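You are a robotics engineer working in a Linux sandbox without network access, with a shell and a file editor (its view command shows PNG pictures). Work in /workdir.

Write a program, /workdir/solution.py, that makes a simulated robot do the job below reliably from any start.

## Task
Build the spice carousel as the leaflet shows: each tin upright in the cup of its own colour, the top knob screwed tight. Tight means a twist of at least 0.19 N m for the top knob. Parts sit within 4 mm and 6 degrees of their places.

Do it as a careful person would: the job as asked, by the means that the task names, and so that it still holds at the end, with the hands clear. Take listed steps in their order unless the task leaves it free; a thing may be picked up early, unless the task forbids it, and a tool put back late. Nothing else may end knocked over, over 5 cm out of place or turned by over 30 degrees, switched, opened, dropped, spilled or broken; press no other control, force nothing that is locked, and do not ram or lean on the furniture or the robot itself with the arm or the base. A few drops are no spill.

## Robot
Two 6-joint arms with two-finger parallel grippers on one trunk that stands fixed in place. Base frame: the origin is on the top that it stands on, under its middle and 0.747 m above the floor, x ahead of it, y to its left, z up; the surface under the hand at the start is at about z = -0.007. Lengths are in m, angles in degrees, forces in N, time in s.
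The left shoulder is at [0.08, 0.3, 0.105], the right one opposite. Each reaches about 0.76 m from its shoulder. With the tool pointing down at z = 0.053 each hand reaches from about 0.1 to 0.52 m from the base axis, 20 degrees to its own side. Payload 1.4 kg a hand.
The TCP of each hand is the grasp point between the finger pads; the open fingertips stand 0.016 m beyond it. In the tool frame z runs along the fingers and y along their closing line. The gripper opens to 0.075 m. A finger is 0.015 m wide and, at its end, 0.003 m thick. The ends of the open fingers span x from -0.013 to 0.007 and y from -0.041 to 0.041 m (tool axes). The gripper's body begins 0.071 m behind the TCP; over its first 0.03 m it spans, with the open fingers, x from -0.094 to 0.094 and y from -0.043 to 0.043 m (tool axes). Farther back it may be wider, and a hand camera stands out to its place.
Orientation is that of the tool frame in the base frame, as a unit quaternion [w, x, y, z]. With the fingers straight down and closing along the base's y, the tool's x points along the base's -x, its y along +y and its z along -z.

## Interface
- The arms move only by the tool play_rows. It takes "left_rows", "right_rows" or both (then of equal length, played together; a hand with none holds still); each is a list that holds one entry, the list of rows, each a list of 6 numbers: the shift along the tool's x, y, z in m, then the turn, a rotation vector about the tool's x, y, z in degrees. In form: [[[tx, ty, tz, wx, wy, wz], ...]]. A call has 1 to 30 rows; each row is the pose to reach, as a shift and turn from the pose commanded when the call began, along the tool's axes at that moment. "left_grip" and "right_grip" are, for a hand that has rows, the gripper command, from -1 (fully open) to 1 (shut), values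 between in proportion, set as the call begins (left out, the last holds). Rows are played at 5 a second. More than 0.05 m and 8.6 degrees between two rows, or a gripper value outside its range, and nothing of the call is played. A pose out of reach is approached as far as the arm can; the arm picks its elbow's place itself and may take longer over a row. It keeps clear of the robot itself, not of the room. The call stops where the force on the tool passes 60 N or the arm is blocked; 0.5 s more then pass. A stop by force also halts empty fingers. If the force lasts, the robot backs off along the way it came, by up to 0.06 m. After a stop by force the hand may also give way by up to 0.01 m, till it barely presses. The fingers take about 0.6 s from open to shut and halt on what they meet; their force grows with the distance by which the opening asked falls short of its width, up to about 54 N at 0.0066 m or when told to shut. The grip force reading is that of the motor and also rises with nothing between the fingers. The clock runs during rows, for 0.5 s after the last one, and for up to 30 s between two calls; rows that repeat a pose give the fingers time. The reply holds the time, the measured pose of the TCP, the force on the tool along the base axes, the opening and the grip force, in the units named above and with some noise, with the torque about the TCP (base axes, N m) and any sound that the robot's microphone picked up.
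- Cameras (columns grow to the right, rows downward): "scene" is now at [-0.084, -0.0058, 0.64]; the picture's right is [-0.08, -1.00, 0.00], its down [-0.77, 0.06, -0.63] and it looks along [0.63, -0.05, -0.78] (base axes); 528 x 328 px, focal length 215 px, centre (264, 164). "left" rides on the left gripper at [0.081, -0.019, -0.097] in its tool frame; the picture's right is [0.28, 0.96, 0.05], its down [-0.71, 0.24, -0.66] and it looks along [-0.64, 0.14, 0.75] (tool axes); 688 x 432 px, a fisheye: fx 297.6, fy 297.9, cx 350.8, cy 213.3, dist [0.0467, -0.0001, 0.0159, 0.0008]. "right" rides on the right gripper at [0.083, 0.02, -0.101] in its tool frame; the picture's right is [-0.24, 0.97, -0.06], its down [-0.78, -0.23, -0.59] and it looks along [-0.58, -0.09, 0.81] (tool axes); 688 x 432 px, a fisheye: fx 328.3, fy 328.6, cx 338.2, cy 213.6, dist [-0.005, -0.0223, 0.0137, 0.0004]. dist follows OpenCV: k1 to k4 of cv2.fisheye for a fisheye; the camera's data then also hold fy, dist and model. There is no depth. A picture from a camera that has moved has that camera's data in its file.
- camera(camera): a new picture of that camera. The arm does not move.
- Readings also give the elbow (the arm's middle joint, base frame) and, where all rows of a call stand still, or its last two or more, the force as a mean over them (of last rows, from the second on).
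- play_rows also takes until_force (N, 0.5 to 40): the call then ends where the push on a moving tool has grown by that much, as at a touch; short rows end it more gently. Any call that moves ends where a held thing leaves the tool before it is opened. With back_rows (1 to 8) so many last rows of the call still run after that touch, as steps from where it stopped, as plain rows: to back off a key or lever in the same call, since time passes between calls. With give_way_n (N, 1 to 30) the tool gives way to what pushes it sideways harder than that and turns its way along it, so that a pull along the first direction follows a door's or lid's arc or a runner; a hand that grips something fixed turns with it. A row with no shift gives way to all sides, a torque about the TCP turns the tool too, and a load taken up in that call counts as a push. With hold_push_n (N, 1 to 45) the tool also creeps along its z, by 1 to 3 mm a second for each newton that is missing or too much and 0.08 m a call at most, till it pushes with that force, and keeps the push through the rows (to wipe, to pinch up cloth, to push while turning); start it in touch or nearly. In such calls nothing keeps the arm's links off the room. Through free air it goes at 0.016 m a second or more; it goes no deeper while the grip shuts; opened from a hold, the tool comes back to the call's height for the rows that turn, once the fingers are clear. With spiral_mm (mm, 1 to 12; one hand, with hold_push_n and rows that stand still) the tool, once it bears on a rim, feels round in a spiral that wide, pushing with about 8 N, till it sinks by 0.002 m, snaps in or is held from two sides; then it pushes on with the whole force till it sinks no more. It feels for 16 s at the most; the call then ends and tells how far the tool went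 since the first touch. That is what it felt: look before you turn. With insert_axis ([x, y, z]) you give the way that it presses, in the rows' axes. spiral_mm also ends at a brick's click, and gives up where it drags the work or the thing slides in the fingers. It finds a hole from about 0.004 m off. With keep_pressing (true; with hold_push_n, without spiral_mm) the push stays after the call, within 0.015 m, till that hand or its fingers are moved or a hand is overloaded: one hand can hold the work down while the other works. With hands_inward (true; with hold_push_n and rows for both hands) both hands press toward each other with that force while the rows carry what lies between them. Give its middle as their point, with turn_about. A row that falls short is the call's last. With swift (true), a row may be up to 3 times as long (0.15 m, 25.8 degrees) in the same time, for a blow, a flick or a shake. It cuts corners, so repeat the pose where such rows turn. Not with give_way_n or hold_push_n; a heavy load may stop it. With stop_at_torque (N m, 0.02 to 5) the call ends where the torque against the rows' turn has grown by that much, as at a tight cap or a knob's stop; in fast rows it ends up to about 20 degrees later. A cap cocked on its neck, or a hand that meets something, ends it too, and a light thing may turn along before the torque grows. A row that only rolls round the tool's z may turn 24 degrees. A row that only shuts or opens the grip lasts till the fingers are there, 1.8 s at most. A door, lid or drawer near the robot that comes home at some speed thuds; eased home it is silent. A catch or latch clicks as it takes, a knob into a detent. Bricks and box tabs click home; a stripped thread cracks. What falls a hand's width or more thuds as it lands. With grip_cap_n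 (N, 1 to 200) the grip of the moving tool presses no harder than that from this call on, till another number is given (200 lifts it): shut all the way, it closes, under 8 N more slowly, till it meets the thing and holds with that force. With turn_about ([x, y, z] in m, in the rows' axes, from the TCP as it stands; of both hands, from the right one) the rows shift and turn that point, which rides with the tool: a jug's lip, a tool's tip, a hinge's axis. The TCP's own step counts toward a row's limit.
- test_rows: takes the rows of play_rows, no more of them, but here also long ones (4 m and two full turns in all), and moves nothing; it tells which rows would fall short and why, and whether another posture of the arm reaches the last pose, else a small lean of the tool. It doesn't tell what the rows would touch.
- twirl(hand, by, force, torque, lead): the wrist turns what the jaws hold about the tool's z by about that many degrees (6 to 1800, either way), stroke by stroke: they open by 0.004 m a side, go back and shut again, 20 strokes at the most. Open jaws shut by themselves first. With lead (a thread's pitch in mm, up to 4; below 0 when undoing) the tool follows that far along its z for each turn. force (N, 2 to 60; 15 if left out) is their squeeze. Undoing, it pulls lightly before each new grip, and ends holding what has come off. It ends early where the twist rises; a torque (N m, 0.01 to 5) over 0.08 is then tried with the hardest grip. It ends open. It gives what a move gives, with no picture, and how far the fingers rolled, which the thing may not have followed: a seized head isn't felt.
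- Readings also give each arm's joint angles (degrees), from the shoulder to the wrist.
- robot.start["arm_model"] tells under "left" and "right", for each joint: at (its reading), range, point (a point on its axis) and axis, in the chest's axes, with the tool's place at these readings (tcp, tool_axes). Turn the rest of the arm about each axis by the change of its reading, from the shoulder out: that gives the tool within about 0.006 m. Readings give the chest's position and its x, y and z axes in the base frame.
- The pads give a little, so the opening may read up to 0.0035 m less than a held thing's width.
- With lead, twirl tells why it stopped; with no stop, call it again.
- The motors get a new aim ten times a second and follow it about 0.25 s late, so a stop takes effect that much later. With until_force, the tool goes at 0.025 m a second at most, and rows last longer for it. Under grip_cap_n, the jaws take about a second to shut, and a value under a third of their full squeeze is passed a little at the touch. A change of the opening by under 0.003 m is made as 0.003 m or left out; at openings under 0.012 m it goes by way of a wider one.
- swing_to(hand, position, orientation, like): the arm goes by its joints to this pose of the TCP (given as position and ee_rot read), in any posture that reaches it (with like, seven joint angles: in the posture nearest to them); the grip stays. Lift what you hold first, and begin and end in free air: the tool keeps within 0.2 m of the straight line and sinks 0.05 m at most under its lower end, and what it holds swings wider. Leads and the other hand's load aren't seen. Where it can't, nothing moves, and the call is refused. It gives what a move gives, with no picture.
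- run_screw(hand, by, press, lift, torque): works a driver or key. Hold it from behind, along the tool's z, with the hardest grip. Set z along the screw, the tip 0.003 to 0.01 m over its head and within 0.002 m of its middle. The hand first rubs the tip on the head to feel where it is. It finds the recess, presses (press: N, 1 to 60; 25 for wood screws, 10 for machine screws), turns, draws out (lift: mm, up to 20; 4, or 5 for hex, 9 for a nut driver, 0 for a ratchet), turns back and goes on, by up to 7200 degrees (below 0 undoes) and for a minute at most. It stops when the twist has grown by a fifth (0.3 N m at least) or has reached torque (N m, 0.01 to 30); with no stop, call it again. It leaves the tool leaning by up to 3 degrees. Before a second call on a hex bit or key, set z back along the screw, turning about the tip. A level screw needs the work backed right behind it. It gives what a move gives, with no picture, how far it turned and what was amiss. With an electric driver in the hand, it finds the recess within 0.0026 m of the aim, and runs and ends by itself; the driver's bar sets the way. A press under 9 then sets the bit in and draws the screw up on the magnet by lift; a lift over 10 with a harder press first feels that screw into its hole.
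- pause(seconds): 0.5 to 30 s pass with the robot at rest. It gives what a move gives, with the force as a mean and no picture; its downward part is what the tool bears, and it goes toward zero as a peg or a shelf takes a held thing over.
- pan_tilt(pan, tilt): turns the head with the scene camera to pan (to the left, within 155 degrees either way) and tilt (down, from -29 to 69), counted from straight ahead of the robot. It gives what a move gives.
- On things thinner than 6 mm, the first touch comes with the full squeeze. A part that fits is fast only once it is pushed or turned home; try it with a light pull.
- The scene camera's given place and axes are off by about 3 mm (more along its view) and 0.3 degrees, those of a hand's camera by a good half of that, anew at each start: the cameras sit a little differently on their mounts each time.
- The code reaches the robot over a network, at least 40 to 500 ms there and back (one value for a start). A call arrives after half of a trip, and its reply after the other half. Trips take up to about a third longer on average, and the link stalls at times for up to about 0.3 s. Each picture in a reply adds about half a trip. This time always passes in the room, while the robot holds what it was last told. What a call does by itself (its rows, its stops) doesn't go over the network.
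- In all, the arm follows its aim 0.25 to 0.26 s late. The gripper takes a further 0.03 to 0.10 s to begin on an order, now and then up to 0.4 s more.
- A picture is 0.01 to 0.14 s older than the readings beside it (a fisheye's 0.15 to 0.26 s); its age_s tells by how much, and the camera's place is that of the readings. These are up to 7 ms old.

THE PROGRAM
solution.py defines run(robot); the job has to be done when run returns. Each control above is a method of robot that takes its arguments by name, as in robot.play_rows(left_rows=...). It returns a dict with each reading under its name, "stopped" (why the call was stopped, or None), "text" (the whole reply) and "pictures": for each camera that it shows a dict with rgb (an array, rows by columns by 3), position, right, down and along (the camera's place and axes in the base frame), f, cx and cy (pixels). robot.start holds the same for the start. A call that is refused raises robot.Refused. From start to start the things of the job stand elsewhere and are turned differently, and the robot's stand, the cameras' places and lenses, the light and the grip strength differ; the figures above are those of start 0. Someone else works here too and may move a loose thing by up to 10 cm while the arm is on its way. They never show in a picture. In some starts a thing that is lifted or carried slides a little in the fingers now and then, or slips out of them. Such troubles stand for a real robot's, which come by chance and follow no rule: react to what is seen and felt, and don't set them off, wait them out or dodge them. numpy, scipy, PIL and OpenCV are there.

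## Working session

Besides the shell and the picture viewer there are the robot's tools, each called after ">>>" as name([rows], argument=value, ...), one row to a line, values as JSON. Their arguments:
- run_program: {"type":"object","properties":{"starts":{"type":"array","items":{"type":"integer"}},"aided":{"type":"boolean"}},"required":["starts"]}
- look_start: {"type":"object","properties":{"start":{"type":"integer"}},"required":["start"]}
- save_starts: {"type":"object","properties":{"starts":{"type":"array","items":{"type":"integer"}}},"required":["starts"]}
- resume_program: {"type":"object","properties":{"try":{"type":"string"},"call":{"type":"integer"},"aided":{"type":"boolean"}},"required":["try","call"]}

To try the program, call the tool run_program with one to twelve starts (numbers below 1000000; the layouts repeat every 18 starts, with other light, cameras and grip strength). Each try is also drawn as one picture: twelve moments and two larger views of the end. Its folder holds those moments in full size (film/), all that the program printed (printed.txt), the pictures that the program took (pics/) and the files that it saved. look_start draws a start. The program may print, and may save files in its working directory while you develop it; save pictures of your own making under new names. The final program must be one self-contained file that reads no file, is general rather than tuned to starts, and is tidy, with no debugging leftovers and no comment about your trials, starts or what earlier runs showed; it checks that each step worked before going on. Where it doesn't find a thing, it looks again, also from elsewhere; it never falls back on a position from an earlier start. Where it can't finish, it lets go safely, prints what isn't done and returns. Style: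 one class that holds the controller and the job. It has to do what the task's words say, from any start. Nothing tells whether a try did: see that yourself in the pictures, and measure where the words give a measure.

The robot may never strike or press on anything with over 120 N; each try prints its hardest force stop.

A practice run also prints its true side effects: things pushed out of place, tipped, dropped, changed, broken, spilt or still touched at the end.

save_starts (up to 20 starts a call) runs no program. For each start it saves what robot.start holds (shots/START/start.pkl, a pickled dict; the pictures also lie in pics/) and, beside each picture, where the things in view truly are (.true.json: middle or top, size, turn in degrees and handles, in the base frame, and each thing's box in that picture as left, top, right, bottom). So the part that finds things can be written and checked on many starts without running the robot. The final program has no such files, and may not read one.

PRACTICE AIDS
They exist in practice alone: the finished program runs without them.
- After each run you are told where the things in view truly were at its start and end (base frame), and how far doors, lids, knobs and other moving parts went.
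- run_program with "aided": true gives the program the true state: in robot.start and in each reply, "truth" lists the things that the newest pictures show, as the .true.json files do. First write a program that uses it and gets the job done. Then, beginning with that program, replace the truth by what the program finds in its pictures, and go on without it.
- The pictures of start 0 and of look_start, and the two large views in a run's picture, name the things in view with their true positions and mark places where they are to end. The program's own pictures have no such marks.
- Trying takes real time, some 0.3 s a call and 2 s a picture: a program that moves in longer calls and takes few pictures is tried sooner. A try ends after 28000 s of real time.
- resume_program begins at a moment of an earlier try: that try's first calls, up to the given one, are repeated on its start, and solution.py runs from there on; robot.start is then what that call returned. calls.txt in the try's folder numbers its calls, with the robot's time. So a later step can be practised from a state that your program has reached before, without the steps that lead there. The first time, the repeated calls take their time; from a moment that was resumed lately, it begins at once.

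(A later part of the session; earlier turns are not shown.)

```bash
cd /workdir && cat src/e_find.py src/f_plan.py
```

```text
    # ------------------------------------------------------------ finding the parts

    def off_table(self, view):
        """1 where a picture does not have the table's green, which shadows only deepen."""
        colour, ground = tint(cv2.GaussianBlur(view.rgb, (0, 0), 0.8), GROUND), tint(view.ground, GROUND)
        return ((colour[..., 0] > 0.42 * ground[0]) | (abs(colour[..., 1] - ground[1]) > 0.11)).astype(np.float32)

    def unexplained(self, view):
        """1 where a picture shows neither the robot nor a known part."""
        mask = view.frame.copy()
        dome = np.vstack([ring(12), ring(12)[:, [0, 2, 1]], ring(12)[:, [2, 0, 1]]])
        bodies = [ball[:3] + dome * ball[3] for ball in view.balls]
        bodies += [np.vstack([ring(20) * radius + [x, y, z] for z in (foot, top)])
                   for x, y, radius, foot, top in self.obstacles()]
        for points in bodies:
            if moved(inv(view.pose), points)[:, 2].min() > 0.02:
                cv2.fillConvexPoly(mask, cv2.convexHull(pixels(view, points).round().astype(np.int32)), 0)
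        return mask

    def map_table(self, view):
        """Notes where the table is, and where the leaflet or the table's far edge begins."""
        xs, ys = self.MAP
        at = pixels(view, grid(xs, ys, [0])).reshape(len(xs), len(ys), 2)
        self.votes += sample(self.unexplained(view) * (1 - 2 * self.off_table(view)), at)
        beyond = ndimage.median_filter(self.votes - 0.1 * (xs[:, None] > 0.6), 5) < 0
        self.table = ~ndimage.maximum_filter(ndimage.minimum_filter(beyond, (25, 19), mode="nearest"), (25, 19))
        ahead = self.table[xs > 0.35]
        self.front = np.where(ahead[0] & ~ahead[-1], np.maximum(xs[xs > 0.35][ahead.argmin(0)], 0.5), 9)

    def on_table(self, points, margin=0):
        cells = [np.interp(points[:, k], axis, np.arange(len(axis))).round().astype(int)
                 for k, axis in enumerate(self.MAP)]
        return ndimage.minimum_filter(self.table, 2 * margin + 1)[cells[0], cells[1]]

    def sightings(self, view, kind, free, size):
        """The places where a picture's edges look most like this kind of part standing on the table."""
        shape, eye = ROUND_SHAPES[kind], view.pose[:3, 3]
        top = shape.core[shape.core[:, 2].argmax(), 4]
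        face = (ring(12) * 0.68 * shape.radius + [0, 0, top]) * size
        step = 0.003 if shape.radius < 0.05 else 0.004
        places = grid(*[np.arange(axis[0], axis[-1], step) for axis in self.MAP], [0])
        places = places[self.on_table(places)]
        unlike = free * (self.off_table(view) - 0.5)
        places = places[sample(unlike, pixels(view, places[:, None] + face[::2])).sum(1) > 0.9]
        grain = cv2.GaussianBlur(view.grain, (0, 0), 0.5 if view.camera is self.head else 1.5)
        points, tangents = outline(shape, np.array([0.4, 0, 0.5]))
        every = len(points) // 60 + 1 | 1
        poses = shift(places) @ turn(2, np.arctan2(*(eye - places)[:, 1::-1].T))
        at, normals = pixels_and_normals(view, moved(poses, points[::every] * size),
                                         tangents[::every] @ poses[:, :3, :3].transpose(0, 2, 1))
        shown = sample(free, at)
        match = (agreement(grain, at, normals) * shown).mean(1) / (0.7 * shown.mean(1) + 0.3)
        found = []
        while len(found) < 16 and len(match) and match.max() > 0.25:
            best = match.argmax()
            at = pixels(view, places[best] + face)
            found.append(SimpleNamespace(
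                kind=kind, pose=poses[best], size=size, match=match[best],
                colour=np.median(sample(view.rgb, at)[sample(free, at) >= np.median(sample(free, at))], 0),
                spot=eye + (places[best] + [0, 0, 0.7 * top] - eye) * eye[2] / (eye[2] - 0.7 * top)))
            match[norm(places - places[best], axis=1) < 0.025] = 0
        return found

    def find(self, view):
        """Looks in a picture for the parts whose place is not known, the large ones first."""
        for kinds in (["base"], ["large turntable"], ["small turntable"], ["tin", "ball race", "spacer", "knob", "collar"]):
            wanted = [part for part in self.parts.values() if part.pose is None and part.kind in kinds]
            if not wanted:
                continue
            free = self.unexplained(view)
            sizes = (0.94, 0.98, 1.02, 1.06) if self.cov[self.SIZE, self.SIZE] > 0.03 ** 2 else [self.size]
            things = []
            for sighting in sorted((sighting for kind in kinds if any(part.kind == kind for part in wanted)
                                    for size in sizes for sighting in self.sightings(view, kind, free, size)),
                                   key=lambda sighting: -sighting.match):
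                sighting.worth = [sighting.match - 0.012 * colour_misfit(view, sighting.colour, part.name) ** 2
                                  * (part.name not in CUPS) - (part.kind != sighting.kind) for part in wanted]
                same = [thing for thing in things if norm(thing[0].spot - sighting.spot) < 0.03]
                same[0].append(sighting) if same else things.append([sighting])
            worth = np.array([np.max([sighting.worth for sighting in thing], 0) for thing in things])
            worth = np.maximum(worth.reshape(-1, len(wanted)) - self.FOUND, 0)
            for row, column in zip(*linear_sum_assignment(-worth)):
                if worth[row, column] > 0:
                    part, best = wanted[column], max(things[row], key=lambda sighting: sighting.worth[column])
                    self.state[self.SIZE] = best.size
                    self.attach(part, None, best.pose, spread(3, 0, 0, 20 * (part.name in CUPS)))
            wanted = [part for part in wanted if part.pose is not None]
            self.measure(view, wanted)
            for part in wanted:
                if not self.seen(view, part) or part.name in CUPS and not self.name_cups(view, part):
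                    part.pose = None

    def name_cups(self, view, turntable):
        """A turntable's outline repeats with each cup: settles its turn by the colours. Tells if that is sure."""
        places = cup_places(turntable.name)
        turns = turn(2, np.arange(len(places)) * 2 * np.pi / len(places))
        misfit = np.zeros(len(places))
        for k, (name, place) in enumerate(places.items()):
            tin = self.parts[name]
            height = SHAPES["tin"].height / MM if tin.holder is turntable else CUP_HEIGHT
            points = moved(self.scaled(turntable), (place + ring(12) * 15 + [0, 0, height + 1]) * MM)
            points = points[self.in_sight(view, points, None)]
            if len(points) > 5:
                colour = np.median(sample(view.rgb, pixels(view, points)), 0)
                misfit += np.roll([min(colour_misfit(view, colour, other), 9) for other in places], -k)
        best, second = np.argsort(misfit)[:2]
        sure = misfit[second] - misfit[best] > 4
        if sure and best:
            self.attach(turntable, turntable.holder, self.frame_of(turntable) @ inv(turns[best]), spread(2, 0, 0, 2))
        return sure

    def load_of(self, holder):
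        """The known parts that a hand or a part carries."""
        return [part for direct in self.known() if direct.holder is holder for part in [direct] + self.load_of(direct)]

    def refit(self, view, part, deviations, about=np.eye(4)):
        """Searches for a part and its load in a wider range. If they are not there, nothing changes."""
        cov = self.cov.copy()
        self.doubt(part, deviations, about)
        found = self.measure(view, [part] + self.load_of(part), together=True)
        if not found:
            self.cov = cov
        return found

    def glance(self):
        """Takes a scene picture, and follows what has been moved. Tells whether all is as it was."""
        view = self.picture(self.head)
        before = {part.name: self.place_of(part) for part in self.known() if part.holder is None}
        carousel = [self.base] + self.load_of(self.base)
        self.measure(view, self.known())
        missing = view.missing
        for part in missing:
            if part.holder is None and not self.load_of(part):
                if not self.refit(view, part, spread(4, 0, 0, 5 * (part.name in CUPS))) and self.vacated(view, part):
                    part.pose = None
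        if len(carousel) > 1 and sum(part.done for part in missing) > sum(self.seen(view, part) for part in carousel):
            self.refit(view, self.base, spread(50, 0, 0, 0))
        if len(self.known()) < len(self.parts):
            self.map_table(view)
            self.find(view)
        return all(self.parts[name].pose is not None and norm(self.place_of(self.parts[name]) - place) < 0.008
                   for name, place in before.items())

    def vacated(self, view, part):
        """Whether a picture shows bare table where some of a part should be."""
        shape = ROUND_SHAPES[part.kind]
        face = moved(self.scaled(part), ring(16) * 0.7 * shape.radius + [0, 0, shape.core[0, 4]])
        face = face[self.in_sight(view, face, part)]
        return sample(self.off_table(view), pixels(view, face)).sum() < len(face) - 3

    def look(self, arm):
        """Takes a picture with a hand's camera and measures all that it shows."""
        view = self.picture(arm)
        for name in CUPS:
            self.doubt(self.parts[name], spread(0.1, 0, 0.2, 0.7) * self.parts[name].done)
        if arm.aligned:
            self.measure(view, self.known())
        elif sum(self.edges_of(view, part)[2] > 0.6 for part in self.known()) > 3:
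            arm.aligned = self.measure(view, self.known(), together=True)
        return view

    # ------------------------------------------------------------ planning

    def obstacles(self, without=None):
        """Upright cylinders (x, y, radius, foot, top) around the stand and the parts that are not held."""
        solids = [(x, y, radius, 0, top) for x, y, radius, top in STAND]
        for part in self.load_of(None):
            pose = self.scaled(part)
            for x, y, radius, foot, top in SHAPES[part.kind].hull if part is not without else ():
                ends = moved(pose, np.array([(x, y, foot), (x, y, top)]))
                lean = radius * norm(pose[:2, 2])
                solids.append((*ends.mean(0)[:2], np.hypot(radius * self.size, norm(ends[0, :2] - ends[1, :2]) / 2),
                               ends[:, 2].min() - lean, ends[:, 2].max() + lean))
        return np.array(solids)

    def gap_to_leaflet(self, balls):
        """How far these balls are from the leaflet, which leans back, or from the table's far edge."""
        front = np.interp(balls[..., 1], self.MAP[1], ndimage.minimum_filter1d(self.front, 9))
        return (front + 0.45 * balls[..., 2] - balls[..., 0]) * 0.9 - balls[..., 3]

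    def room(self, arm, aims, opening, solids, load=()):
        """For each aim, the least gap between the arm with its load and all else, and the joints' leeway."""
        angles = self.readings_for(arm, aims)
        leeway, gaps = self.leeway(arm, angles), np.full(len(aims), -1.0)
        reached = leeway > 0
        if not reached.any():
            return gaps, leeway
        links = self.links(arm, angles[reached])
        upper, fore, wrist, hand = self.arm_balls(arm, links, opening)
        for part in load:
            shell = moved(links[6] @ part.pose, SHAPES[part.kind].shell * self.size)
            hand = np.concatenate([hand, np.insert(shell, 3, 0, axis=-1)], 1)
        balls = np.concatenate([hand, wrist, fore, upper[:, 3:]], 1)
        out = np.hypot(balls[..., :1] - solids[:, 0], balls[..., 1:2] - solids[:, 1]) - solids[:, 2]
        up = np.maximum(balls[..., 2:3] - solids[:, 4], solids[:, 3] - balls[..., 2:3])
        gap = np.where((out > 0) & (up > 0), np.hypot(out, up), np.maximum(out, up)) - balls[..., 3:]
        straddled = norm(aims[reached, None, :2] - solids[:, :2], axis=-1) < 0.01
        gap[:, FINGER_BALLS] += straddled[:, None]
        floor = balls[..., 2] - balls[..., 3]
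        floor[:, FINGER_BALLS] += 0.015
        gap = np.min([gap.min(2), floor + 0.003, self.gap_to_leaflet(balls)], 0).min(1)
        for others in (upper, MAST[None, :10]):
            apart = norm(hand[:, :, None, :3] - others[:, None, :, :3], axis=-1)
            gap = np.minimum(gap, (apart - hand[..., 3:] - others[:, None, :, 3]).min((1, 2)))
        gaps[reached] = gap
        return gaps, leeway

    def ease(self, arm, aims, heights, opening, solids):
        """How well a hand can go up and down over each aim: 1 is with ease, below ENOUGH not at all."""
        gaps, leeway = self.room(arm, raised(aims, np.array(heights)[:, None]).reshape(-1, 6), opening, solids)
        ease = np.minimum(np.minimum(gaps / 0.016, leeway / (12 * DEG)), 1).reshape(len(heights), -1).min(0)
        polar = self.to_polar(arm, aims)
        return ease * (1 - 0.05 * polar[:, 3] ** 2 - 0.8 * np.maximum(polar[:, 1] - 0.4, 0))

    def best_aim(self, arm, part, grip, point, heights, solids=None):
        """The aim with which a hand best holds a part upright on a point, and its ease."""
        aims = holding(grip, point, self.YAWS)
        solids = self.obstacles(part) if solids is None else solids
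        ease = self.ease(arm, aims, heights, self.width_of(part) + self.SLACK, solids)
        best = (ease + self.whim(len(aims)) * (ease > self.ENOUGH)).argmax()
        return aims[best], ease[best]

    def whim(self, count=None):
        """Chance that enters a choice after setbacks, so that what has failed is not just repeated."""
        return self.random.uniform(0, 0.15 * np.clip(self.setbacks - 1, 0, 4), count)

    def route(self, arm, aim):
        """Closely spaced aims that lead a hand to this one, clear of everything. A load is carried low."""
        solids, load = self.obstacles(), self.load_of(arm)
        ends = np.array([arm.aim, aim])
        end_gaps, end_leeway = self.room(arm, ends, arm.opening, solids, load)
        heights = (0.08, 0.13, 0.16, 0.2, 0.24, 0.28) if load else (0.28, 0.25, 0.22, 0.18, 0.14)
        for attempt in range(700):
            corners = np.linspace(*self.to_polar(arm, ends), 3)[[0, 0, 1, 2, 2]]
            vias = corners[1:4]
            vias[:, 2] = max(*vias[:, 2], heights[attempt % len(heights)])
            scatter = min(attempt // len(heights) / 25, 1) * np.array([0.2, 0.06, 0.02, 0.5, 0.25, 0])
            vias += self.random.normal(size=(3, 6)) * scatter
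            yaw = np.interp(vias[:, 2], (0.14, 0.21, 0.3), (110, 55, 35)) * DEG
            vias[:, 3] = np.clip(vias[:, 3], -yaw, yaw)
            vias[:, 1] = np.clip(vias[:, 1], 0.15, max(0.52, *corners[::4, 1]))
            pitch = np.interp(vias[:, 2], (0.1, 0.14, 0.21, 0.33), (-50, 0, 22, 50)) * DEG
            vias[:, 4] = np.maximum(vias[:, 4], pitch + 2.5 * np.clip(vias[:, 1] - 0.4, 0, 0.12))
            path = np.stack([np.interp(np.arange(-2, 51) / 12, range(5), column) for column in corners.T], 1)
            path = self.from_polar(arm, ndimage.uniform_filter1d(path, 5, axis=0, mode="nearest"))
            if self.leeway(arm, self.readings_for(arm, path)).min() < min(3 * DEG, 0.9 * end_leeway.min()):
                continue
            away = norm(path[:, None, :3] - ends[:, :3], axis=-1)
            wanted = np.minimum((np.maximum(end_gaps, -0.03) + 0.2 * away - 0.002).min(1), 0.022 - attempt * 1.5e-5)
            if (self.room(arm, path, arm.opening, solids, load)[0] > wanted).all():
                return path[1:]
        raise RuntimeError("there is no free way for the %s hand" % arm.name)

    def travel(self, arm, aim):
        """Brings a hand to an aim with the other one parked, and looks round before it comes down."""
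        self.park(self.right if arm is self.left else self.left)
        path = self.route(arm, aim)
        arm.parked, arm.trim = False, np.zeros(6)
        self.follow(arm, path[:38], 0.8 if self.load_of(arm) else 1)
        self.check_hold(arm)
        if not self.glance():
            raise RuntimeError("something has been moved")
        self.follow(arm, path[38:], 0.8)

    def park(self, arm):
        if not arm.parked:
            arm.trim = np.zeros(6)
            self.follow(arm, self.route(arm, self.polar_aim(arm, 128, 0.47, 0.24, 0, 45)))
            arm.parked = True

    def viewpoint(self, arm, point, distance, side):
        """An aim from which a hand's camera sees a point over the fingers, as near this side as can be, or None."""
        bearing = np.arctan2(*(point - arm.shoulder[:3, 3])[1::-1])
        yaw, pitch, share = grid(np.arange(-90, 91, 15), np.arange(-20, 61, 10), (1, 0.85, 0.7, 0.55)).T
        aims = np.c_[np.zeros((len(yaw), 3)), bearing + yaw * DEG, pitch * DEG, 0 * yaw]
        sight = np.outer(share * distance, [0, -0.28, 1])
        aims[:, :3] = point - moved(tool_pose(aims) @ arm.mount, sight[:, None])[:, 0]
        gaps, leeway = self.room(arm, aims, FULL_OPENING, self.obstacles())
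        free = (gaps > 0.035) & (leeway > 6 * DEG)
        return aims[free][(abs(yaw - side) - 70 * share + 0.1 * abs(pitch - 30))[free].argmin()] if free.any() else None

    def free_spots(self, part):
        """Places on the table where a part can be set down, the best first."""
        spots = grid(*[axis[::2] for axis in self.MAP], [0])
        spots = spots[self.on_table(spots, 7) & (spots[:, 0] > 0.1)]
        radius = SHAPES[part.kind].radius * self.size
        solids = np.vstack([self.obstacles(part), self.carousel()])
        gap = (norm(spots[:, None, :2] - solids[:, :2], axis=-1) - solids[:, 2]).min(1)
        gap = np.minimum(gap, self.gap_to_leaflet(np.insert(spots, 3, 0, axis=1))) - radius
        worth = np.minimum(gap, 0.06) - 0.03 * norm(spots - self.place_of(part), axis=1)
        return spots[np.argsort(-worth)][gap[np.argsort(-worth)] > 0.018]

    def carousel(self):
        """The cylinder that the large turntable fills with its tins."""
        return np.r_[self.place_of(self.base)[:2], self.size * np.array([SHAPES["large turntable"].radius, 0, 0.093])]
```

```bash
cd /workdir && cat src/g_hand.py
```

```text
    # ------------------------------------------------------------ taking and placing

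    def width_of(self, part):
        return GRIPS[part.kind][1] * MM * self.size

    def seat_of(self, part):
        """What carries a part in the carousel, where its foot belongs, and how far over that it enters."""
        if part.kind == "tin":
            holder = next(self.parts[name] for name in CUPS if part.name in CUPS[name][0])
            place, depth = cup_places(holder.name)[part.name] * MM, CUP_HEIGHT * MM
        else:
            height = STACK[part.name] * MM
            holder, place, depth = self.base, (0, 0, height), SHAPES["base"].height - height
        return SimpleNamespace(holder=holder, point=(self.scaled(holder) @ [*place, 1])[:3], depth=depth * self.size)

    def seat_aim(self, arm, part, grip):
        seat = self.seat_of(part)
        heights = np.linspace(max(seat.depth - 0.05, 0), max(seat.depth + 0.025, 0.04), 3)
        return self.best_aim(arm, part, grip, seat.point, heights)

    def plan_pick(self, part, arms, pitches, point=None, onward=False, solids=None):
        """The best hand and aim to take a part, or None. With onward, the grip must also suit its seat."""
        best, best_worth = None, 0
        point = self.place_of(part) if point is None else point
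        for arm in arms:
            for rank, pitch in enumerate(pitches):
                grip = np.array([0, 0, GRIPS[part.kind][0] * MM, 0, pitch * DEG, 0])
                aim, ease = self.best_aim(arm, part, grip, point, (0, 0.03, self.HOVER), solids)
                if onward and ease > self.ENOUGH:
                    ease = min(ease, self.seat_aim(arm, part, grip)[1])
                worth = ease - 0.03 * rank - 0.05 * arm.parked + self.whim()
                if ease > self.ENOUGH and worth > best_worth:
                    best, best_worth = (arm, aim), worth
        return best

    def spot(self, arm, part, deviations, about=np.eye(4)):
        """Looks with a hand's camera. Tells whether a part is there, give or take these deviations."""
        view = self.look(arm)
        return self.seen(view, part) or self.refit(view, part, deviations, about)

    def check_hold(self, arm):
        for part in self.load_of(arm):
            if arm.opening < self.width_of(part) - 0.012:
                part.pose = part.holder = None
                raise RuntimeError("the %s is not in the hand" % part.name)

    def pick(self, arm, part, aim):
        height, _, force, _ = GRIPS[part.kind]
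        self.set_jaws(arm, self.width_of(part) + self.SLACK)
        self.travel(arm, raised(aim, self.HOVER))
        for heights, within in (((0.035,), 5 * MM), ((0.014, 0), 1.2 * MM)):
            if not self.spot(arm, part, spread(8, 0, 0, 4)):
                part.pose = None
                raise RuntimeError("the %s is not where it was" % part.name)
            self.creep(arm, np.r_[self.place_of(part) + [0, 0, height * MM], aim[3:]], heights, within)
        pose = self.frame_of(part)
        self.set_jaws(arm, 0, force)
        self.attach(part, arm, pose, spread(1, 0, 0.5, 1))
        self.doubt(part, 1.5 * self.SLIP, inv(part.pose) @ PAD)
        part.tries = 0
        self.slide(arm, raised(arm.aim, self.HOVER), 0.4)
        self.check_hold(arm)

    def watch(self, arm, part):
        """Measures how a part now lies in the hand, and all else in sight."""
        self.check_hold(arm)
        self.doubt(part, self.SLIP, inv(part.pose) @ PAD)
        if not self.spot(arm, part, 5 * self.SLIP, inv(part.pose) @ PAD):
            raise RuntimeError("the %s can't be seen in the hand" % part.name)

    def aim_for(self, arm, part, point):
        """The aim, at the present yaw, that sets the held part upright on a point."""
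        return holding(aim_of(inv(part.pose)), point, arm.aim[3])

    def height_over_seat(self, part):
        return self.place_of(part)[2] - self.seat_of(part).point[2]

    def enter(self, arm, part):
        """Starts the held part into its cup or onto the post. Where it stops short, tries round about."""
        offsets = np.vstack([np.zeros(3), ring(6)[[0, 3, 1, 4, 2, 5]], 2 * ring(10)[[0, 5, 1, 6, 9, 4, 2, 7, 8, 3]]])
        for attempt, offset in enumerate(offsets * (1.4 if part.name == "knob" else 2) * MM):
            self.watch(arm, part)
            seat = self.seat_of(part)
            mouth = seat.point + [0, 0, seat.depth] + turn(2, arm.aim[3])[:3, :3] @ offset
            self.creep(arm, self.aim_for(arm, part, mouth), (0.016, 0.009, 0.004)[min(attempt, 1):], 0.6 * MM)
            self.slide(arm, raised(arm.aim, -0.013), 0.12)
            if self.height_over_seat(part) < seat.depth - (2.5 if part.name == "knob" else 4.5) * MM:
                return
            self.slide(arm, raised(arm.aim, 0.026), 0.3)
        raise RuntimeError("the %s does not go in" % part.name)

    def wiggle(self, arm, part, offset):
        """Twists the held part to and fro about its axis, while pushing it aside by the offset."""
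        phase = np.linspace(0, np.pi, 25)
        axis = self.place_of(part)
        aims = holding(arm.aim - np.r_[axis, 0, 0, 0], axis + np.outer(np.sin(phase) ** 0.3, offset),
                       arm.aim[3] + 12 * DEG * np.sin(2 * phase))
        self.follow(arm, aims[self.leeway(arm, self.readings_for(arm, aims) + arm.trim) > 0], 0.5)

    def lower(self, arm, part, height):
        """Lowers the held part to this height over its seat, and eases it past where it catches."""
        aim = self.aim_for(arm, part, self.seat_of(part).point + [0, 0, height or -0.002])
        self.slide(arm, np.r_[arm.aim[:2], aim[2], arm.aim[3:]], 0.25)
        for offset in np.vstack([np.zeros((2, 3)), ring(4)[[0, 2, 1, 3]] * 2.5 * MM]):
            if self.height_over_seat(part) < height + 0.003:
                return True
            self.wiggle(arm, part, offset)
        return False

    def lean_back(self, arm, part):
        """Leans the hand round a part on the post so that it can pass the post's top. Gives how low it can go."""
        heights = np.r_[np.arange(self.height_over_seat(part), 0, -0.008), 0]
        aims = np.vstack([arm.aim] + [np.r_[arm.aim[:3], arm.aim[3] + yaw * DEG, pitch * DEG, arm.aim[5]]
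                                      for yaw in range(-90, 91, 10) for pitch in (50, 54, 56, 58)])
        gaps, leeway = self.room(arm, raised(aims, heights[:, None] - heights[0]).reshape(-1, 6),
                                 self.width_of(part) + self.SLACK, self.obstacles(part))
        free = np.cumprod(((gaps > 0.005) & (leeway > 2 * DEG)).reshape(len(heights), -1), 0).sum(0)
        best = np.argmax(free + 1.5 * (np.arange(len(aims)) == 0) - 2 * norm(aims - arm.aim, axis=1))
        if best:
            pose, before = self.frame_of(part), self.tool(arm) @ PAD
            self.set_jaws(arm, 0, 12)
            self.slide(arm, aims[best] + [0, 0, 0, 0, 2 * DEG, 0], 0.5)
            self.slide(arm, aims[best], 0.5)
            self.set_jaws(arm, 0, GRIPS[part.kind][2])
            pose = shift([0, 0, (self.tool(arm) @ PAD - before)[2, 3]]) @ pose @ turn(2, aims[best, 3] - aims[0, 3])
            self.attach(part, arm, pose, spread(1, 1, 1, 2))
        return heights[max(free[best] - 1, 0)]

    def let_go(self, arm, part, holder, point):
        """Opens, draws back a little and looks. Tells whether the part stands upright on the point."""
        spin = np.arctan2(*self.frame_of(part)[1::-1, 0])
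        self.set_jaws(arm, self.width_of(part) + 0.01)
        self.attach(part, holder, shift(point) @ turn(2, spin), spread(2, 0, 0, 3))
        if holder:
            self.doubt(part, spread(0, 2, 2, 0))
            self.doubt(self.base, spread(0.5, 0, 0, 0))
        self.slide(arm, raised(arm.aim, 0.032), 0.3)
        return self.spot(arm, part, spread(4, 8, 6, 8) if holder else spread(6, 0, 0, 8))

    def on_post(self, part):
        offset = self.place_of(part) - self.place_of(self.base, SHAPES["base"].height)
        return part.name in STACK and norm(offset[:2]) < 0.008 and offset[2] < 0

    def lift_clear(self, arm, part):
        """Draws the held part straight up until it is clear of its seat."""
        self.slide(arm, raised(arm.aim, self.seat_of(part).depth + 0.03 - self.height_over_seat(part)
                               + self.lag(arm)[2]), 0.4)

    def insert(self, arm, part, aim):
        """Brings the held part to its seat and checks that it sits there."""
        depth = self.seat_of(part).depth
        self.travel(arm, raised(aim, depth + 0.025))
        self.enter(arm, part)
        if part.name == "knob":
            return self.screw(arm, part)
        for height in sorted({max(depth - step, 0) for step in (0.021, 0.031, 0.05)}, reverse=True):
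            if not self.lower(arm, part, height):
                self.lift_clear(arm, part)
                raise RuntimeError("the %s catches on its way down" % part.name)
        upper = arm.aim
        if height:
            for height in np.linspace(height, self.lean_back(arm, part), 5)[1:]:
                if not self.lower(arm, part, height):
                    break
        seat = self.seat_of(part)
        seen = self.let_go(arm, part, seat.holder, seat.point)
        if arm.aim[2] < upper[2]:
            self.slide(arm, raised(arm.aim, upper[2] - arm.aim[2]), 0.6)
        self.slide(arm, raised(upper, max(seat.point[2] + depth + 0.032, arm.aim[2] + 0.008) - upper[2]), 0.6)
        if not seen:
            raise RuntimeError("the %s can't be seen in its place" % part.name)
        self.confirm(part)

    def confirm(self, part):
        """Marks a part as done if it was measured in its seat."""
        seat, pose = self.seat_of(part), self.frame_of(part)
        if norm(pose[:3, 3] - seat.point) > 3.8 * MM or norm(pose[:2, 2]) > 5 * DEG:
            raise RuntimeError("the %s does not sit right" % part.name)
        part.done = True

    def set_down(self, arm, part):
        """Sets the held part on a free spot, if possible one from which it can go straight to its seat."""
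        grip, tried, choice = aim_of(inv(part.pose)), [], None
        for spot in self.free_spots(part):
            if len(tried) < 80 and norm(spot - arm.shoulder[:3, 3]) < 0.62 and all(
                    norm(spot - other) > 0.035 for other in tried):
                tried.append(spot)
                aim, ease = self.best_aim(arm, part, grip, spot, (0, 0.03, self.HOVER))
                if ease > self.ENOUGH:
                    choice = choice or (spot, aim)
                    if self.plan_pick(part, self.arms_for(part), GRIPS[part.kind][3], spot, onward=self.due() is part):
                        choice = spot, aim
                        break
        if choice is None:
            raise RuntimeError("there is no place to set the %s down" % part.name)
        spot, aim = choice
        self.travel(arm, raised(aim, self.HOVER))
        self.watch(arm, part)
        self.creep(arm, self.aim_for(arm, part, spot), (0.03, 0.006), 3 * MM)
        self.slide(arm, raised(arm.aim, -0.009), 0.15)
        if not self.let_go(arm, part, None, spot):
            part.pose = None
        self.slide(arm, raised(arm.aim, 0.04))

    # ------------------------------------------------------------ the knob

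    def strokes(self, arm, pitch):
        """The least and the greatest yaw between which a hand can turn the knob."""
        knob = self.parts["knob"]
        point = self.seat_of(knob).point
        yaws = np.arctan2(*(point - arm.shoulder[:3, 3])[1::-1]) + np.arange(-65, 66, 5) * DEG
        aims = holding(np.array([0, 0, GRIPS["knob"][0] * MM, 0, pitch, 0]), point, yaws)
        runs, _ = ndimage.label(self.ease(arm, aims, (0, 0.018), self.width_of(knob) + self.SLACK,
                                          self.obstacles(knob)) > self.ENOUGH)
        if not runs.any():
            return 0, 0
        return yaws[runs == np.bincount(runs)[1:].argmax() + 1][[0, -1]]

    def twist(self, arm):
        return self.reply[arm.name + "_torque"][2]

    def tighten(self, arm, last, idle):
        """Turns on by small steps until the knob is tight, runs free or the stroke ends. Gives the twist."""
        self.set_jaws(arm, 0, 45)
        twists = [0.0]
        while wrap(arm.aim[3] - last) > 0 and min(twists[-2:]) < self.TIGHT and twists[-1] < 1.35 * self.TIGHT:
            self.slide(arm, arm.aim - [0, 0, 0, (0.6 if twists[-1] > 0.25 else 1.4) * DEG, 0, 0])
            twists.append(self.twist(arm) - idle)
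            if len(twists) > 14 and np.mean(twists[-5:]) < 0.09:
                return 0
        return max(min(twists[-2:]), twists[-1] / 1.35)

    def screw(self, arm, knob):
        """Screws the held knob down stroke by stroke, and tightens it."""
        pitch = np.clip(arm.aim[4], 32 * DEG, 46 * DEG)
        last, first = self.strokes(arm, pitch)
        twist = 0
        for _ in range(60):
            idle = self.twist(arm)
            end = np.r_[arm.aim[:2], arm.aim[2] - 0.002, last, arm.aim[4:]]
            if twist > 0.09 or not self.slide(arm, end, 1, stop_at_torque=0.12):
                twist = self.tighten(arm, last, idle) if wrap(arm.aim[3] - last) > 5 * DEG else 0.1
            self.set_jaws(arm, self.width_of(knob) + 0.011)
            if knob.holder is arm:
                self.attach(knob, self.base, shift(self.seat_of(knob).point + [0, 0, self.height_over_seat(knob)]),
                            spread(1, 1, 2, 0))
            if twist < self.TIGHT:
                self.slide(arm, np.r_[self.place_of(knob, GRIPS["knob"][0] * MM), first, pitch, 0], 1)
            self.doubt(knob, spread(0.2, 0.7, 0.5, 0))
            self.doubt(self.base, spread(0.3, 0, 0, 0.5))
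            if not self.spot(arm, knob, spread(3, 4, 5, 0)):
                knob.pose = knob.holder = None
                raise RuntimeError("the knob is not on the post")
            if twist >= self.TIGHT:
                self.slide(arm, raised(np.r_[arm.aim[:3], (first + last) / 2, 46 * DEG, 0], 0.035))
                return self.confirm(knob)
            self.creep(arm, np.r_[self.place_of(knob, GRIPS["knob"][0] * MM), first, pitch, 0], [0], 1.2 * MM)
            self.set_jaws(arm, 0, 18)
        raise RuntimeError("the knob does not get tight")
```

```bash
cd /workdir && cat src/h_job.py src/x_debug.py
```

```text
    # ------------------------------------------------------------ the job

    def all_found(self):
        return len(self.known()) == len(self.parts)

    def inspect(self, arm, point, distance, sides):
        """Looks at a point with a hand's camera from these sides (degrees)."""
        for side in sides:
            aim = self.viewpoint(arm, point, distance, side)
            if aim is not None:
                self.travel(arm, aim)
                view = self.look(arm)
                if arm.aligned:
                    self.find(view)

    def survey(self):
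        """Finds all parts with the head's camera, matches the hands' cameras to it, and searches with those."""
        for arm in self.arms:
            self.park(arm)
        for pan in (3, 38, -35):
            self.read(self.robot.pan_tilt(pan=pan, tilt=58))
            self.glance()
        self.read(self.robot.pan_tilt(pan=6, tilt=56))
        if len(self.known()) < 4:
            raise RuntimeError("the parts can't be found")
        for arm in self.arms[::-1]:
            if not arm.aligned:
                foot = arm.shoulder[:3, 3] * [1, 1, 0]
                way = np.mean([self.place_of(part) for part in self.known()], 0) - foot
                for bearing, side in ((0, 0), (-20, 25), (25, -25)):
                    self.inspect(arm, foot + turn(2, bearing * DEG)[:3, :3] @ way * 0.36 / norm(way), 0.33, [side])
        points = grid((0.05, 0.22, 0.45), np.arange(-0.54, 0.7, 0.2), [0])
        hidden = grid(*self.MAP, [0])[self.votes.ravel() == 0]
        for point in sorted(points, key=lambda point: -(norm(hidden - point, axis=1) < 0.1).sum()):
            if not self.all_found():
                self.inspect(self.left if point[1] > 0 else self.right, point, 0.3, [0])

    def due(self):
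        return next((self.parts[name] for name in ORDER if not self.parts[name].done), None)

    def arms_for(self, part):
        if part.name != "knob":
            return self.arms
        return [max(self.arms, key=lambda arm: np.ptp(self.strokes(arm, 38 * DEG)) + 0.01 * arm.side)]

    def in_the_way(self):
        """A part that stands so near the post that the large turntable would touch it or shut it in."""
        carousel = self.carousel()
        for part in self.known():
            if part.holder is None and part.name in ORDER[2:]:
                gap = norm(self.place_of(part)[:2] - carousel[:2]) - carousel[2] - SHAPES[part.kind].radius * self.size
                if gap < 0.009 or gap < 0.04 and not self.plan_pick(
                        part, self.arms, GRIPS["tin"][3], solids=np.vstack([self.obstacles(part), carousel])):
                    return part
        return None

    def fetch(self, part):
        """Picks a part up, if it can with a grip that also suits its seat."""
        plan = self.due() is part and self.plan_pick(part, self.arms_for(part), GRIPS[part.kind][3], onward=True)
        if plan and part.name in STACK and norm(plan[0].post_seen_at - self.place_of(self.base)) > 0.008:
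            self.inspect(plan[0], self.place_of(self.base, 0.11), 0.25, (-50, 50))
            plan[0].post_seen_at = self.place_of(self.base)
            return
        plan = plan or self.plan_pick(part, self.arms, GRIPS["tin"][3] + (-15, -30, 54))
        if not plan:
            raise RuntimeError("no hand can reach the %s" % part.name)
        self.pick(plan[0], part, plan[1])

    def deliver(self, arm, part):
        grip = aim_of(inv(part.pose))
        part.tries += 1
        if self.due() is part and part.tries < 4 and abs(grip[4] / DEG - np.array(GRIPS[part.kind][3])).min() < 12:
            aim, ease = self.seat_aim(arm, part, grip)
            if ease > 0.6 * self.ENOUGH:
                return self.insert(arm, part, aim)
        self.set_down(arm, part)

    def step(self):
        """Does the next thing that is needed."""
        for arm in self.arms:
            for part in self.load_of(arm):
                return self.deliver(arm, part)
        if not (self.all_found() and self.left.aligned and self.right.aligned):
            self.survey()
            if not self.all_found():
                raise RuntimeError("not all parts can be found")
        else:
            self.fetch(self.due().name == "large turntable" and self.in_the_way() or self.due())

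    def rise(self):
        for arm in self.arms:
            self.take_over(arm)
            self.slide(arm, self.polar_aim(arm, 0, 0.4, 0.3, 0, 48), 1)

    def build(self):
        self.rise()
        steps = dict.fromkeys(ORDER, 0)
        while self.due() and steps[self.due().name] < 20:
            self.setbacks *= steps[self.due().name] > 0
            steps[self.due().name] += 1
            try:
                self.step()
            except (RuntimeError, self.robot.Refused) as trouble:
                self.setbacks += 1
                print("Trying again:", trouble)
        for arm in self.arms:
            self.park(arm)
        left = [name for name in ORDER if not self.parts[name].done]
        print("Not done: " + ", ".join(left) if left else "The carousel is built.")


def run(robot):
    CarouselBuilder(robot).build()

import pickle,sys,time,traceback,os
np.set_printoptions(suppress=True,linewidth=250,precision=3)
def short(n): return {'carousel base':'base','spacer column':'spacer','brass collar':'collar','top knob':'knob'}.get(n,n.replace(' tin',''))
class Rec:
    def __init__(s,r): s.r=r; s.start=r.start; s.Refused=r.Refused; s.log=[('start',{},s.strip(r.start))]; s.T={}; s.t=0
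    def strip(s,r): return {**r,'pictures':{k:{a:b for a,b in v.items() if a!='rgb'} for k,v in r.get('pictures',{}).items()}}
    def __getattr__(s,n):
        def f(**k):
            r=getattr(s.r,n)(**k); s.log.append((n,k,s.strip(r))); s.t=r.get('time',s.t)
            if r.get('truth') is not None: s.T={short(t['name']):t for t in r['truth']}
            if r.get('heard'): print('!! HEARD',r['heard'])
            if r.get('stopped'): print('!! STOP',r['stopped'])
            return r
        return f
def mm(v,d=1): return '('+' '.join('%.*f'%(d,x*1000) for x in np.ravel(v))+')'
def fa(a): return mm(a[:3],0)+mm(a[3:]/DEG/1000,0)
def say(s,*a): print('%4d %4.0f'%(len(s.robot.log)-1,s.robot.t),*a,flush=True)
def terr(s,p):
    t=s.robot.T.get(p.name)
    if t is None or p.pose is None: return ''
    e=s.place_of(p,SHAPES[p.kind].height/2)-[0,0,s.state[1]]-t['centre']
    return 'E'+mm(e)+'t%s'%t['tilt']
def trel(s,p):
    T=s.robot.T; h=s.seat_of(p).holder
    if p.name not in T or h.name not in T: return ''
    c=np.array(T[h.name]['centre'])
    if p.kind=='tin': c=c+turn(2,(T[h.name]['yaw']+(30 if h.name[0]=='l' else 45))*DEG)[:3,:3]@cup_places(h.name)[p.name]*MM*s.size
    return 'TRUE'+mm((T[p.name]['centre']-c)[:2])+'t%s'%T[p.name]['tilt']
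def hook(name,pre=None,post=None):
    if not hasattr(CarouselBuilder,name): return
    f=getattr(CarouselBuilder,name)
    def g(s,*a,**k):
        try: pre and pre(s,*a,**k)
        except Exception as e: print('hook',name,repr(e))
        r=f(s,*a,**k)
        try: post and post(s,r,*a,**k)
        except Exception as e: print('hook',name,repr(e))
        return r
    setattr(CarouselBuilder,name,g)
def save(s):
    if SAVE: pickle.dump({k:v for k,v in s.__dict__.items() if k not in('robot','reply')},open('st%04d.pkl'%(len(s.robot.log)-1),'wb'))
    say(s,'STEP',s.due().name,'size %.3f'%s.size,'cpu %.0f'%time.process_time())
    if s.due().name==UNTIL: raise KeyboardInterrupt
def inhand(s,p): return fa(aim_of(inv(p.pose@turn(2,aim_of(inv(p.pose))[3]))))
def m_(s,r,v,parts,together=False):
    if together: say(s,'  together',v.camera.name,parts[0].name,r,'%.2f'%v.match.get(parts[0].name,-1))
    elif any(m<=s.MATCH for m in v.match.values()) and VERB: say(s,'  low',v.camera.name,{k:round(float(m),2) for k,m in v.match.items() if m<=s.MATCH},'of',len(v.match))
def pic(s,v,c): G['v']=v
G={}
hook('step',save); hook('measure',None,m_); hook('picture',None,pic)
hook('pick',lambda s,a,p,aim:say(s,' pick',a.name,p.name,fa(aim)),lambda s,r,a,p,aim:say(s,'  held w',mm(a.opening-s.width_of(p)),'lag',mm(s.lag(a))))
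hook('insert',lambda s,a,p,aim:say(s,' insert',a.name,p.name,fa(aim)))
hook('set_down',lambda s,a,p,*x:say(s,' set_down',a.name,p.name))
hook('inspect',lambda s,a,p,*d:say(s,' inspect',a.name,mm(p,0)),lambda s,r,a,p,*d:say(s,'  base',terr(s,s.base),'size %.3f'%s.size))
hook('spot',None,lambda s,r,a,p,*d:say(s,'  spot',p.name[:6],'%.2f'%G['v'].match.get(p.name,-1),'#%d'%sum(l[0]=='camera' for l in s.robot.log),terr(s,p),inhand(s,p) if p.holder is a else 'off'+mm(s.place_of(p)-s.seat_of(p).point)+'%.1f'%(norm(s.frame_of(p)[:2,2])/DEG) if p.holder else ''))
hook('creep',lambda s,*a:G.update(n=len(s.robot.log)),lambda s,r,a,*x:[say(s,'  creep',len(s.robot.log)-G['n'],'lag',mm(s.lag(a)),trel(s,p)) for p in s.load_of(a)])
hook('height_over_seat',None,lambda s,r,p:p.holder.name in('left','right') and say(s,'   h',mm(r),'depth',mm(s.seat_of(p).depth-r),'lag',mm(s.lag(p.holder)),'F',s.reply[p.holder.name+'_ft_force']))
hook('wiggle',lambda s,*a:say(s,'   wiggle'))
hook('lean_back',None,lambda s,r,a,p:say(s,'  lean',fa(a.aim),mm(r)))
hook('twist',None,lambda s,r,a:print(r,end=' '))
hook('glance',None,lambda s,r:r or say(s,'  glance: moved; unknown',[n for n,p in s.parts.items() if p.pose is None]))
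def run(robot):
  R=Rec(robot); o=sys.stdout; sys.stdout=open('out.txt','w'); t=time.time()
  try:
    if RESUME:
        s=CarouselBuilder.__new__(CarouselBuilder); s.__dict__.update(pickle.load(open(RESUME,'rb'))); s.robot=R; s.reply=R.start
        CarouselBuilder.rise=lambda s:None
    else: s=CarouselBuilder(R)
    s.build()
  except KeyboardInterrupt: pass
  except BaseException: traceback.print_exc(file=sys.stdout)
  finally:
    print('END real %.0f sim %.0f cpu %.0f'%(time.time()-t,R.t,time.process_time())); pickle.dump(R.log,open('log.pkl','wb')); sys.stdout.close(); sys.stdout=o
def stop_on_trouble(*a,**k):
    __builtins__['print'](*a,**k) if isinstance(__builtins__,dict) else __builtins__.print(*a,**k)
    if a and a[0]=='Trying again:':
        G['tr']=G.get('tr',0)+1
        if G['tr']>=TROUBLES: raise KeyboardInterrupt
print=stop_on_trouble
```

```bash
cd /workdir; ls runs; cat dev/lg.py dev/tr.py dev/ed.py; for s in 54 56; do echo == $s; cat runs/024_start$s/out.txt | head -70; done
```

```text
002_start1
003_start0
005_start19
005_start37
006_start37
007_start20
008_start20
009_start20
010_start20
011_start20
012_start20
013_start20
014_start36
014_start38
014_start39
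014_start40
014_start41
014_start42
014_start43
014_start44
014_start45
014_start46
014_start47
014_start48
015_start19
015_start20
016_start19
016_start20
017_start19
017_start20
018_start19
019_start19
020_start19
021_start19
022_start19
023_start19
024_start54
024_start56
024_start57
024_start58
024_start59
024_start61
024_start64
024_start67
025_start58
026_start67
027_start67
028_start67
# lg.py run [from] [to] : compact log
import sys,re
for run in sys.argv[1].split('+'):
  a=int(sys.argv[2]) if len(sys.argv)>2 else 0; b=int(sys.argv[3]) if len(sys.argv)>3 else 1e9; n=0; o='=== '+run
  for l in open('/workdir/runs/%s/out.txt'%run.replace('_','_start')):
    l=re.sub(r'\s+',' ',l).strip(); m=re.match(r'((?:-?[\d.]+ )*?)(\d+) (\d+) ([A-Za-z].*)',l)
    pre=''
    if m: pre,n,l=m[1],int(m[2]),m[4]
    if not a<=n<=b: continue
    w=l.split(' ')
    if len(pre)>12: o+=' T['+pre+']'
    if w[0] in('STEP','held','base'): continue
    if w[0]=='wiggle': o+='~'
    elif w[0]=='h': o+=' d'+w[3][1:-1].split('.')[0]
    elif w[0]=='creep': o+=' c'+w[1]+(l[l.index('TRUE')+4:].replace('.0','') if 'TRUE' in l else '')
    elif w[0]=='spot': o+=' s'+re.search(r'(-?\d\.\d\d) (#\d+)',l)[0].replace(' ','').replace('0.','.')+(' '+l[l.index('off'):] if 'off' in l and 'knob' not in l else '')
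    elif w[0]=='inspect': o+=' insp'+w[1][0].upper()
    elif w[0]=='together': o+=' tg(%s %s %s)'%(w[1][0],w[2],w[-2][0])
    elif w[0]=='pick': o+='\n%d %s'%(n,l)
    elif w[0]=='insert': o+=' | %d ins%s'%(n,l[l.index('('):])
    else: o+=' <%d %s>'%(n,l.replace('Trying again: ','')[:150])
  print(o)
# tr.py run part a b : truth of part + readings per call
from off import *
R=Replay(sys.argv[1].replace('_','_start'));T={}
for i,(n,k,r) in enumerate(R.log[:int(sys.argv[4])+1]):
    N={short(t['name']):t for t in r.get('truth') or []};T.update(N)
    if i<int(sys.argv[3]) or n!='play_rows': continue
    h='left' if 'left_rows' in k else 'right';t=N.get(sys.argv[2]);B=T['base']
    print(i,len(k[h+'_rows'][0]),t and ('%d %d %d y%d t%d'%(*np.round(np.array(t['centre'])*1000),t['yaw'],t['tilt'])),'| B %d %d %d y%d t%d'%(*np.round(np.array(B['centre'])*1000),B['yaw'],B['tilt']),'F %.0f %.0f %.0f'%tuple(r[h+'_ft_force']),'M %.0f %.0f %.0f'%tuple(100*np.array(r[h+'_torque'])),'w%.1f'%(r[h+'_gripper_width']*1000))
import re,glob
def sub(a,b):
    fs=[f for f in glob.glob('/workdir/src/*.py') if a in open(f).read()]
    assert len(fs)==1,(a[:80],fs); s=open(fs[0]).read(); assert s.count(a)==1,(a[:80],s.count(a)); open(fs[0],'w').write(s.replace(a,b))
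def fn(name,b):
    """replace whole def"""
    pat=re.compile(r'^( *)def %s\(.*?\n(?=\n*(?:\Z|\1\S|\S))'%name,re.S|re.M)
    fs=[f for f in glob.glob('/workdir/src/[a-w]*.py') if pat.search(open(f).read())]; assert len(fs)==1,(name,fs)
    s=open(fs[0]).read(); open(fs[0],'w').write(pat.sub(lambda m:b.lstrip('\n'),s,1))
== 54
   4    7 STEP ball race size 1.000 cpu 0
  15   34  inspect right (292 -24 0)
  20   47   together right paprika True 0.68
  20   47   base E(-2.7 4.4 0.4)t0 size 0.985
  20   47  inspect right (372 -120 0)
  24   53   base E(-2.6 4.5 1.1)t0 size 0.983
  24   53  inspect right (153 48 0)
  28   60   base E(-2.4 4.5 0.9)t0 size 0.983
  28   60  inspect left (326 57 0)
  35   85   together left paprika True 0.80
  35   85   base E(-2.0 4.5 2.1)t0 size 0.984
  35   85  inspect left (227 -19 0)
  39   91   base E(-1.8 4.2 2.3)t0 size 0.984
  39   91  inspect left (404 192 0)
  43   97   base E(-1.7 4.0 1.9)t0 size 0.984
  43   97 STEP ball race size 0.984 cpu 6
  43   97  inspect left (383 198 108)
  51  108   base E(-1.6 3.9 1.3)t0 size 0.984
  51  108 STEP ball race size 0.984 cpu 7
  51  108  pick left ball race (98 146 12)(-50 32 0)
  56  115   spot ball r 0.88 #21 E(-1.1 3.6 2.1)t0 
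Trying again: a pose was out of reach
  58  118 STEP ball race size 0.984 cpu 8
  58  118  pick left ball race (98 147 12)(-50 32 0)
  63  124   spot ball r 0.86 #23 E(-1.1 3.7 2.0)t0 
Trying again: a pose was out of reach
  65  126 STEP ball race size 0.984 cpu 8
  65  126  pick left ball race (98 147 12)(-50 32 0)
  70  132   spot ball r 0.82 #25 E(-1.1 3.7 1.8)t0 
Trying again: a pose was out of reach
  72  135 STEP ball race size 0.984 cpu 8
  72  135  pick left ball race (98 147 12)(-50 32 0)
  77  140   spot ball r 0.85 #27 E(-1.1 3.8 1.8)t0 
Trying again: a pose was out of reach
END real 92 sim 143 cpu 9
== 56
   4    7 STEP ball race size 1.000 cpu 0
  15   33  inspect right (300 -31 0)
  20   45   together right paprika True 0.73
  20   45   base E(-0.4 1.3 2.1)t0 size 1.007
  20   45  inspect right (377 -130 0)
  24   50   base E(-0.3 1.4 1.8)t0 size 1.006
  24   50  inspect right (164 45 0)
  28   56   base E(-0.2 1.5 1.9)t0 size 1.006
  28   56  inspect left (298 30 0)
  35   79   together left paprika True 0.78
  35   79   base E(-0.2 1.3 2.0)t0 size 1.006
  35   79  inspect left (192 -35 0)
  39   84   base E(-0.2 1.1 2.2)t0 size 1.005
  39   84  inspect left (390 156 0)
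  43   91   base E(-0.4 1.0 2.5)t0 size 1.005
  43   91 STEP ball race size 1.005 cpu 6
Trying again: no hand can reach the ball race
  43   91 STEP ball race size 1.005 cpu 6
Trying again: no hand can reach the ball race
  43   91 STEP ball race size 1.005 cpu 6
Trying again: no hand can reach the ball race
  43   91 STEP ball race size 1.005 cpu 7
Trying again: no hand can reach the ball race
END real 59 sim 91 cpu 7
```

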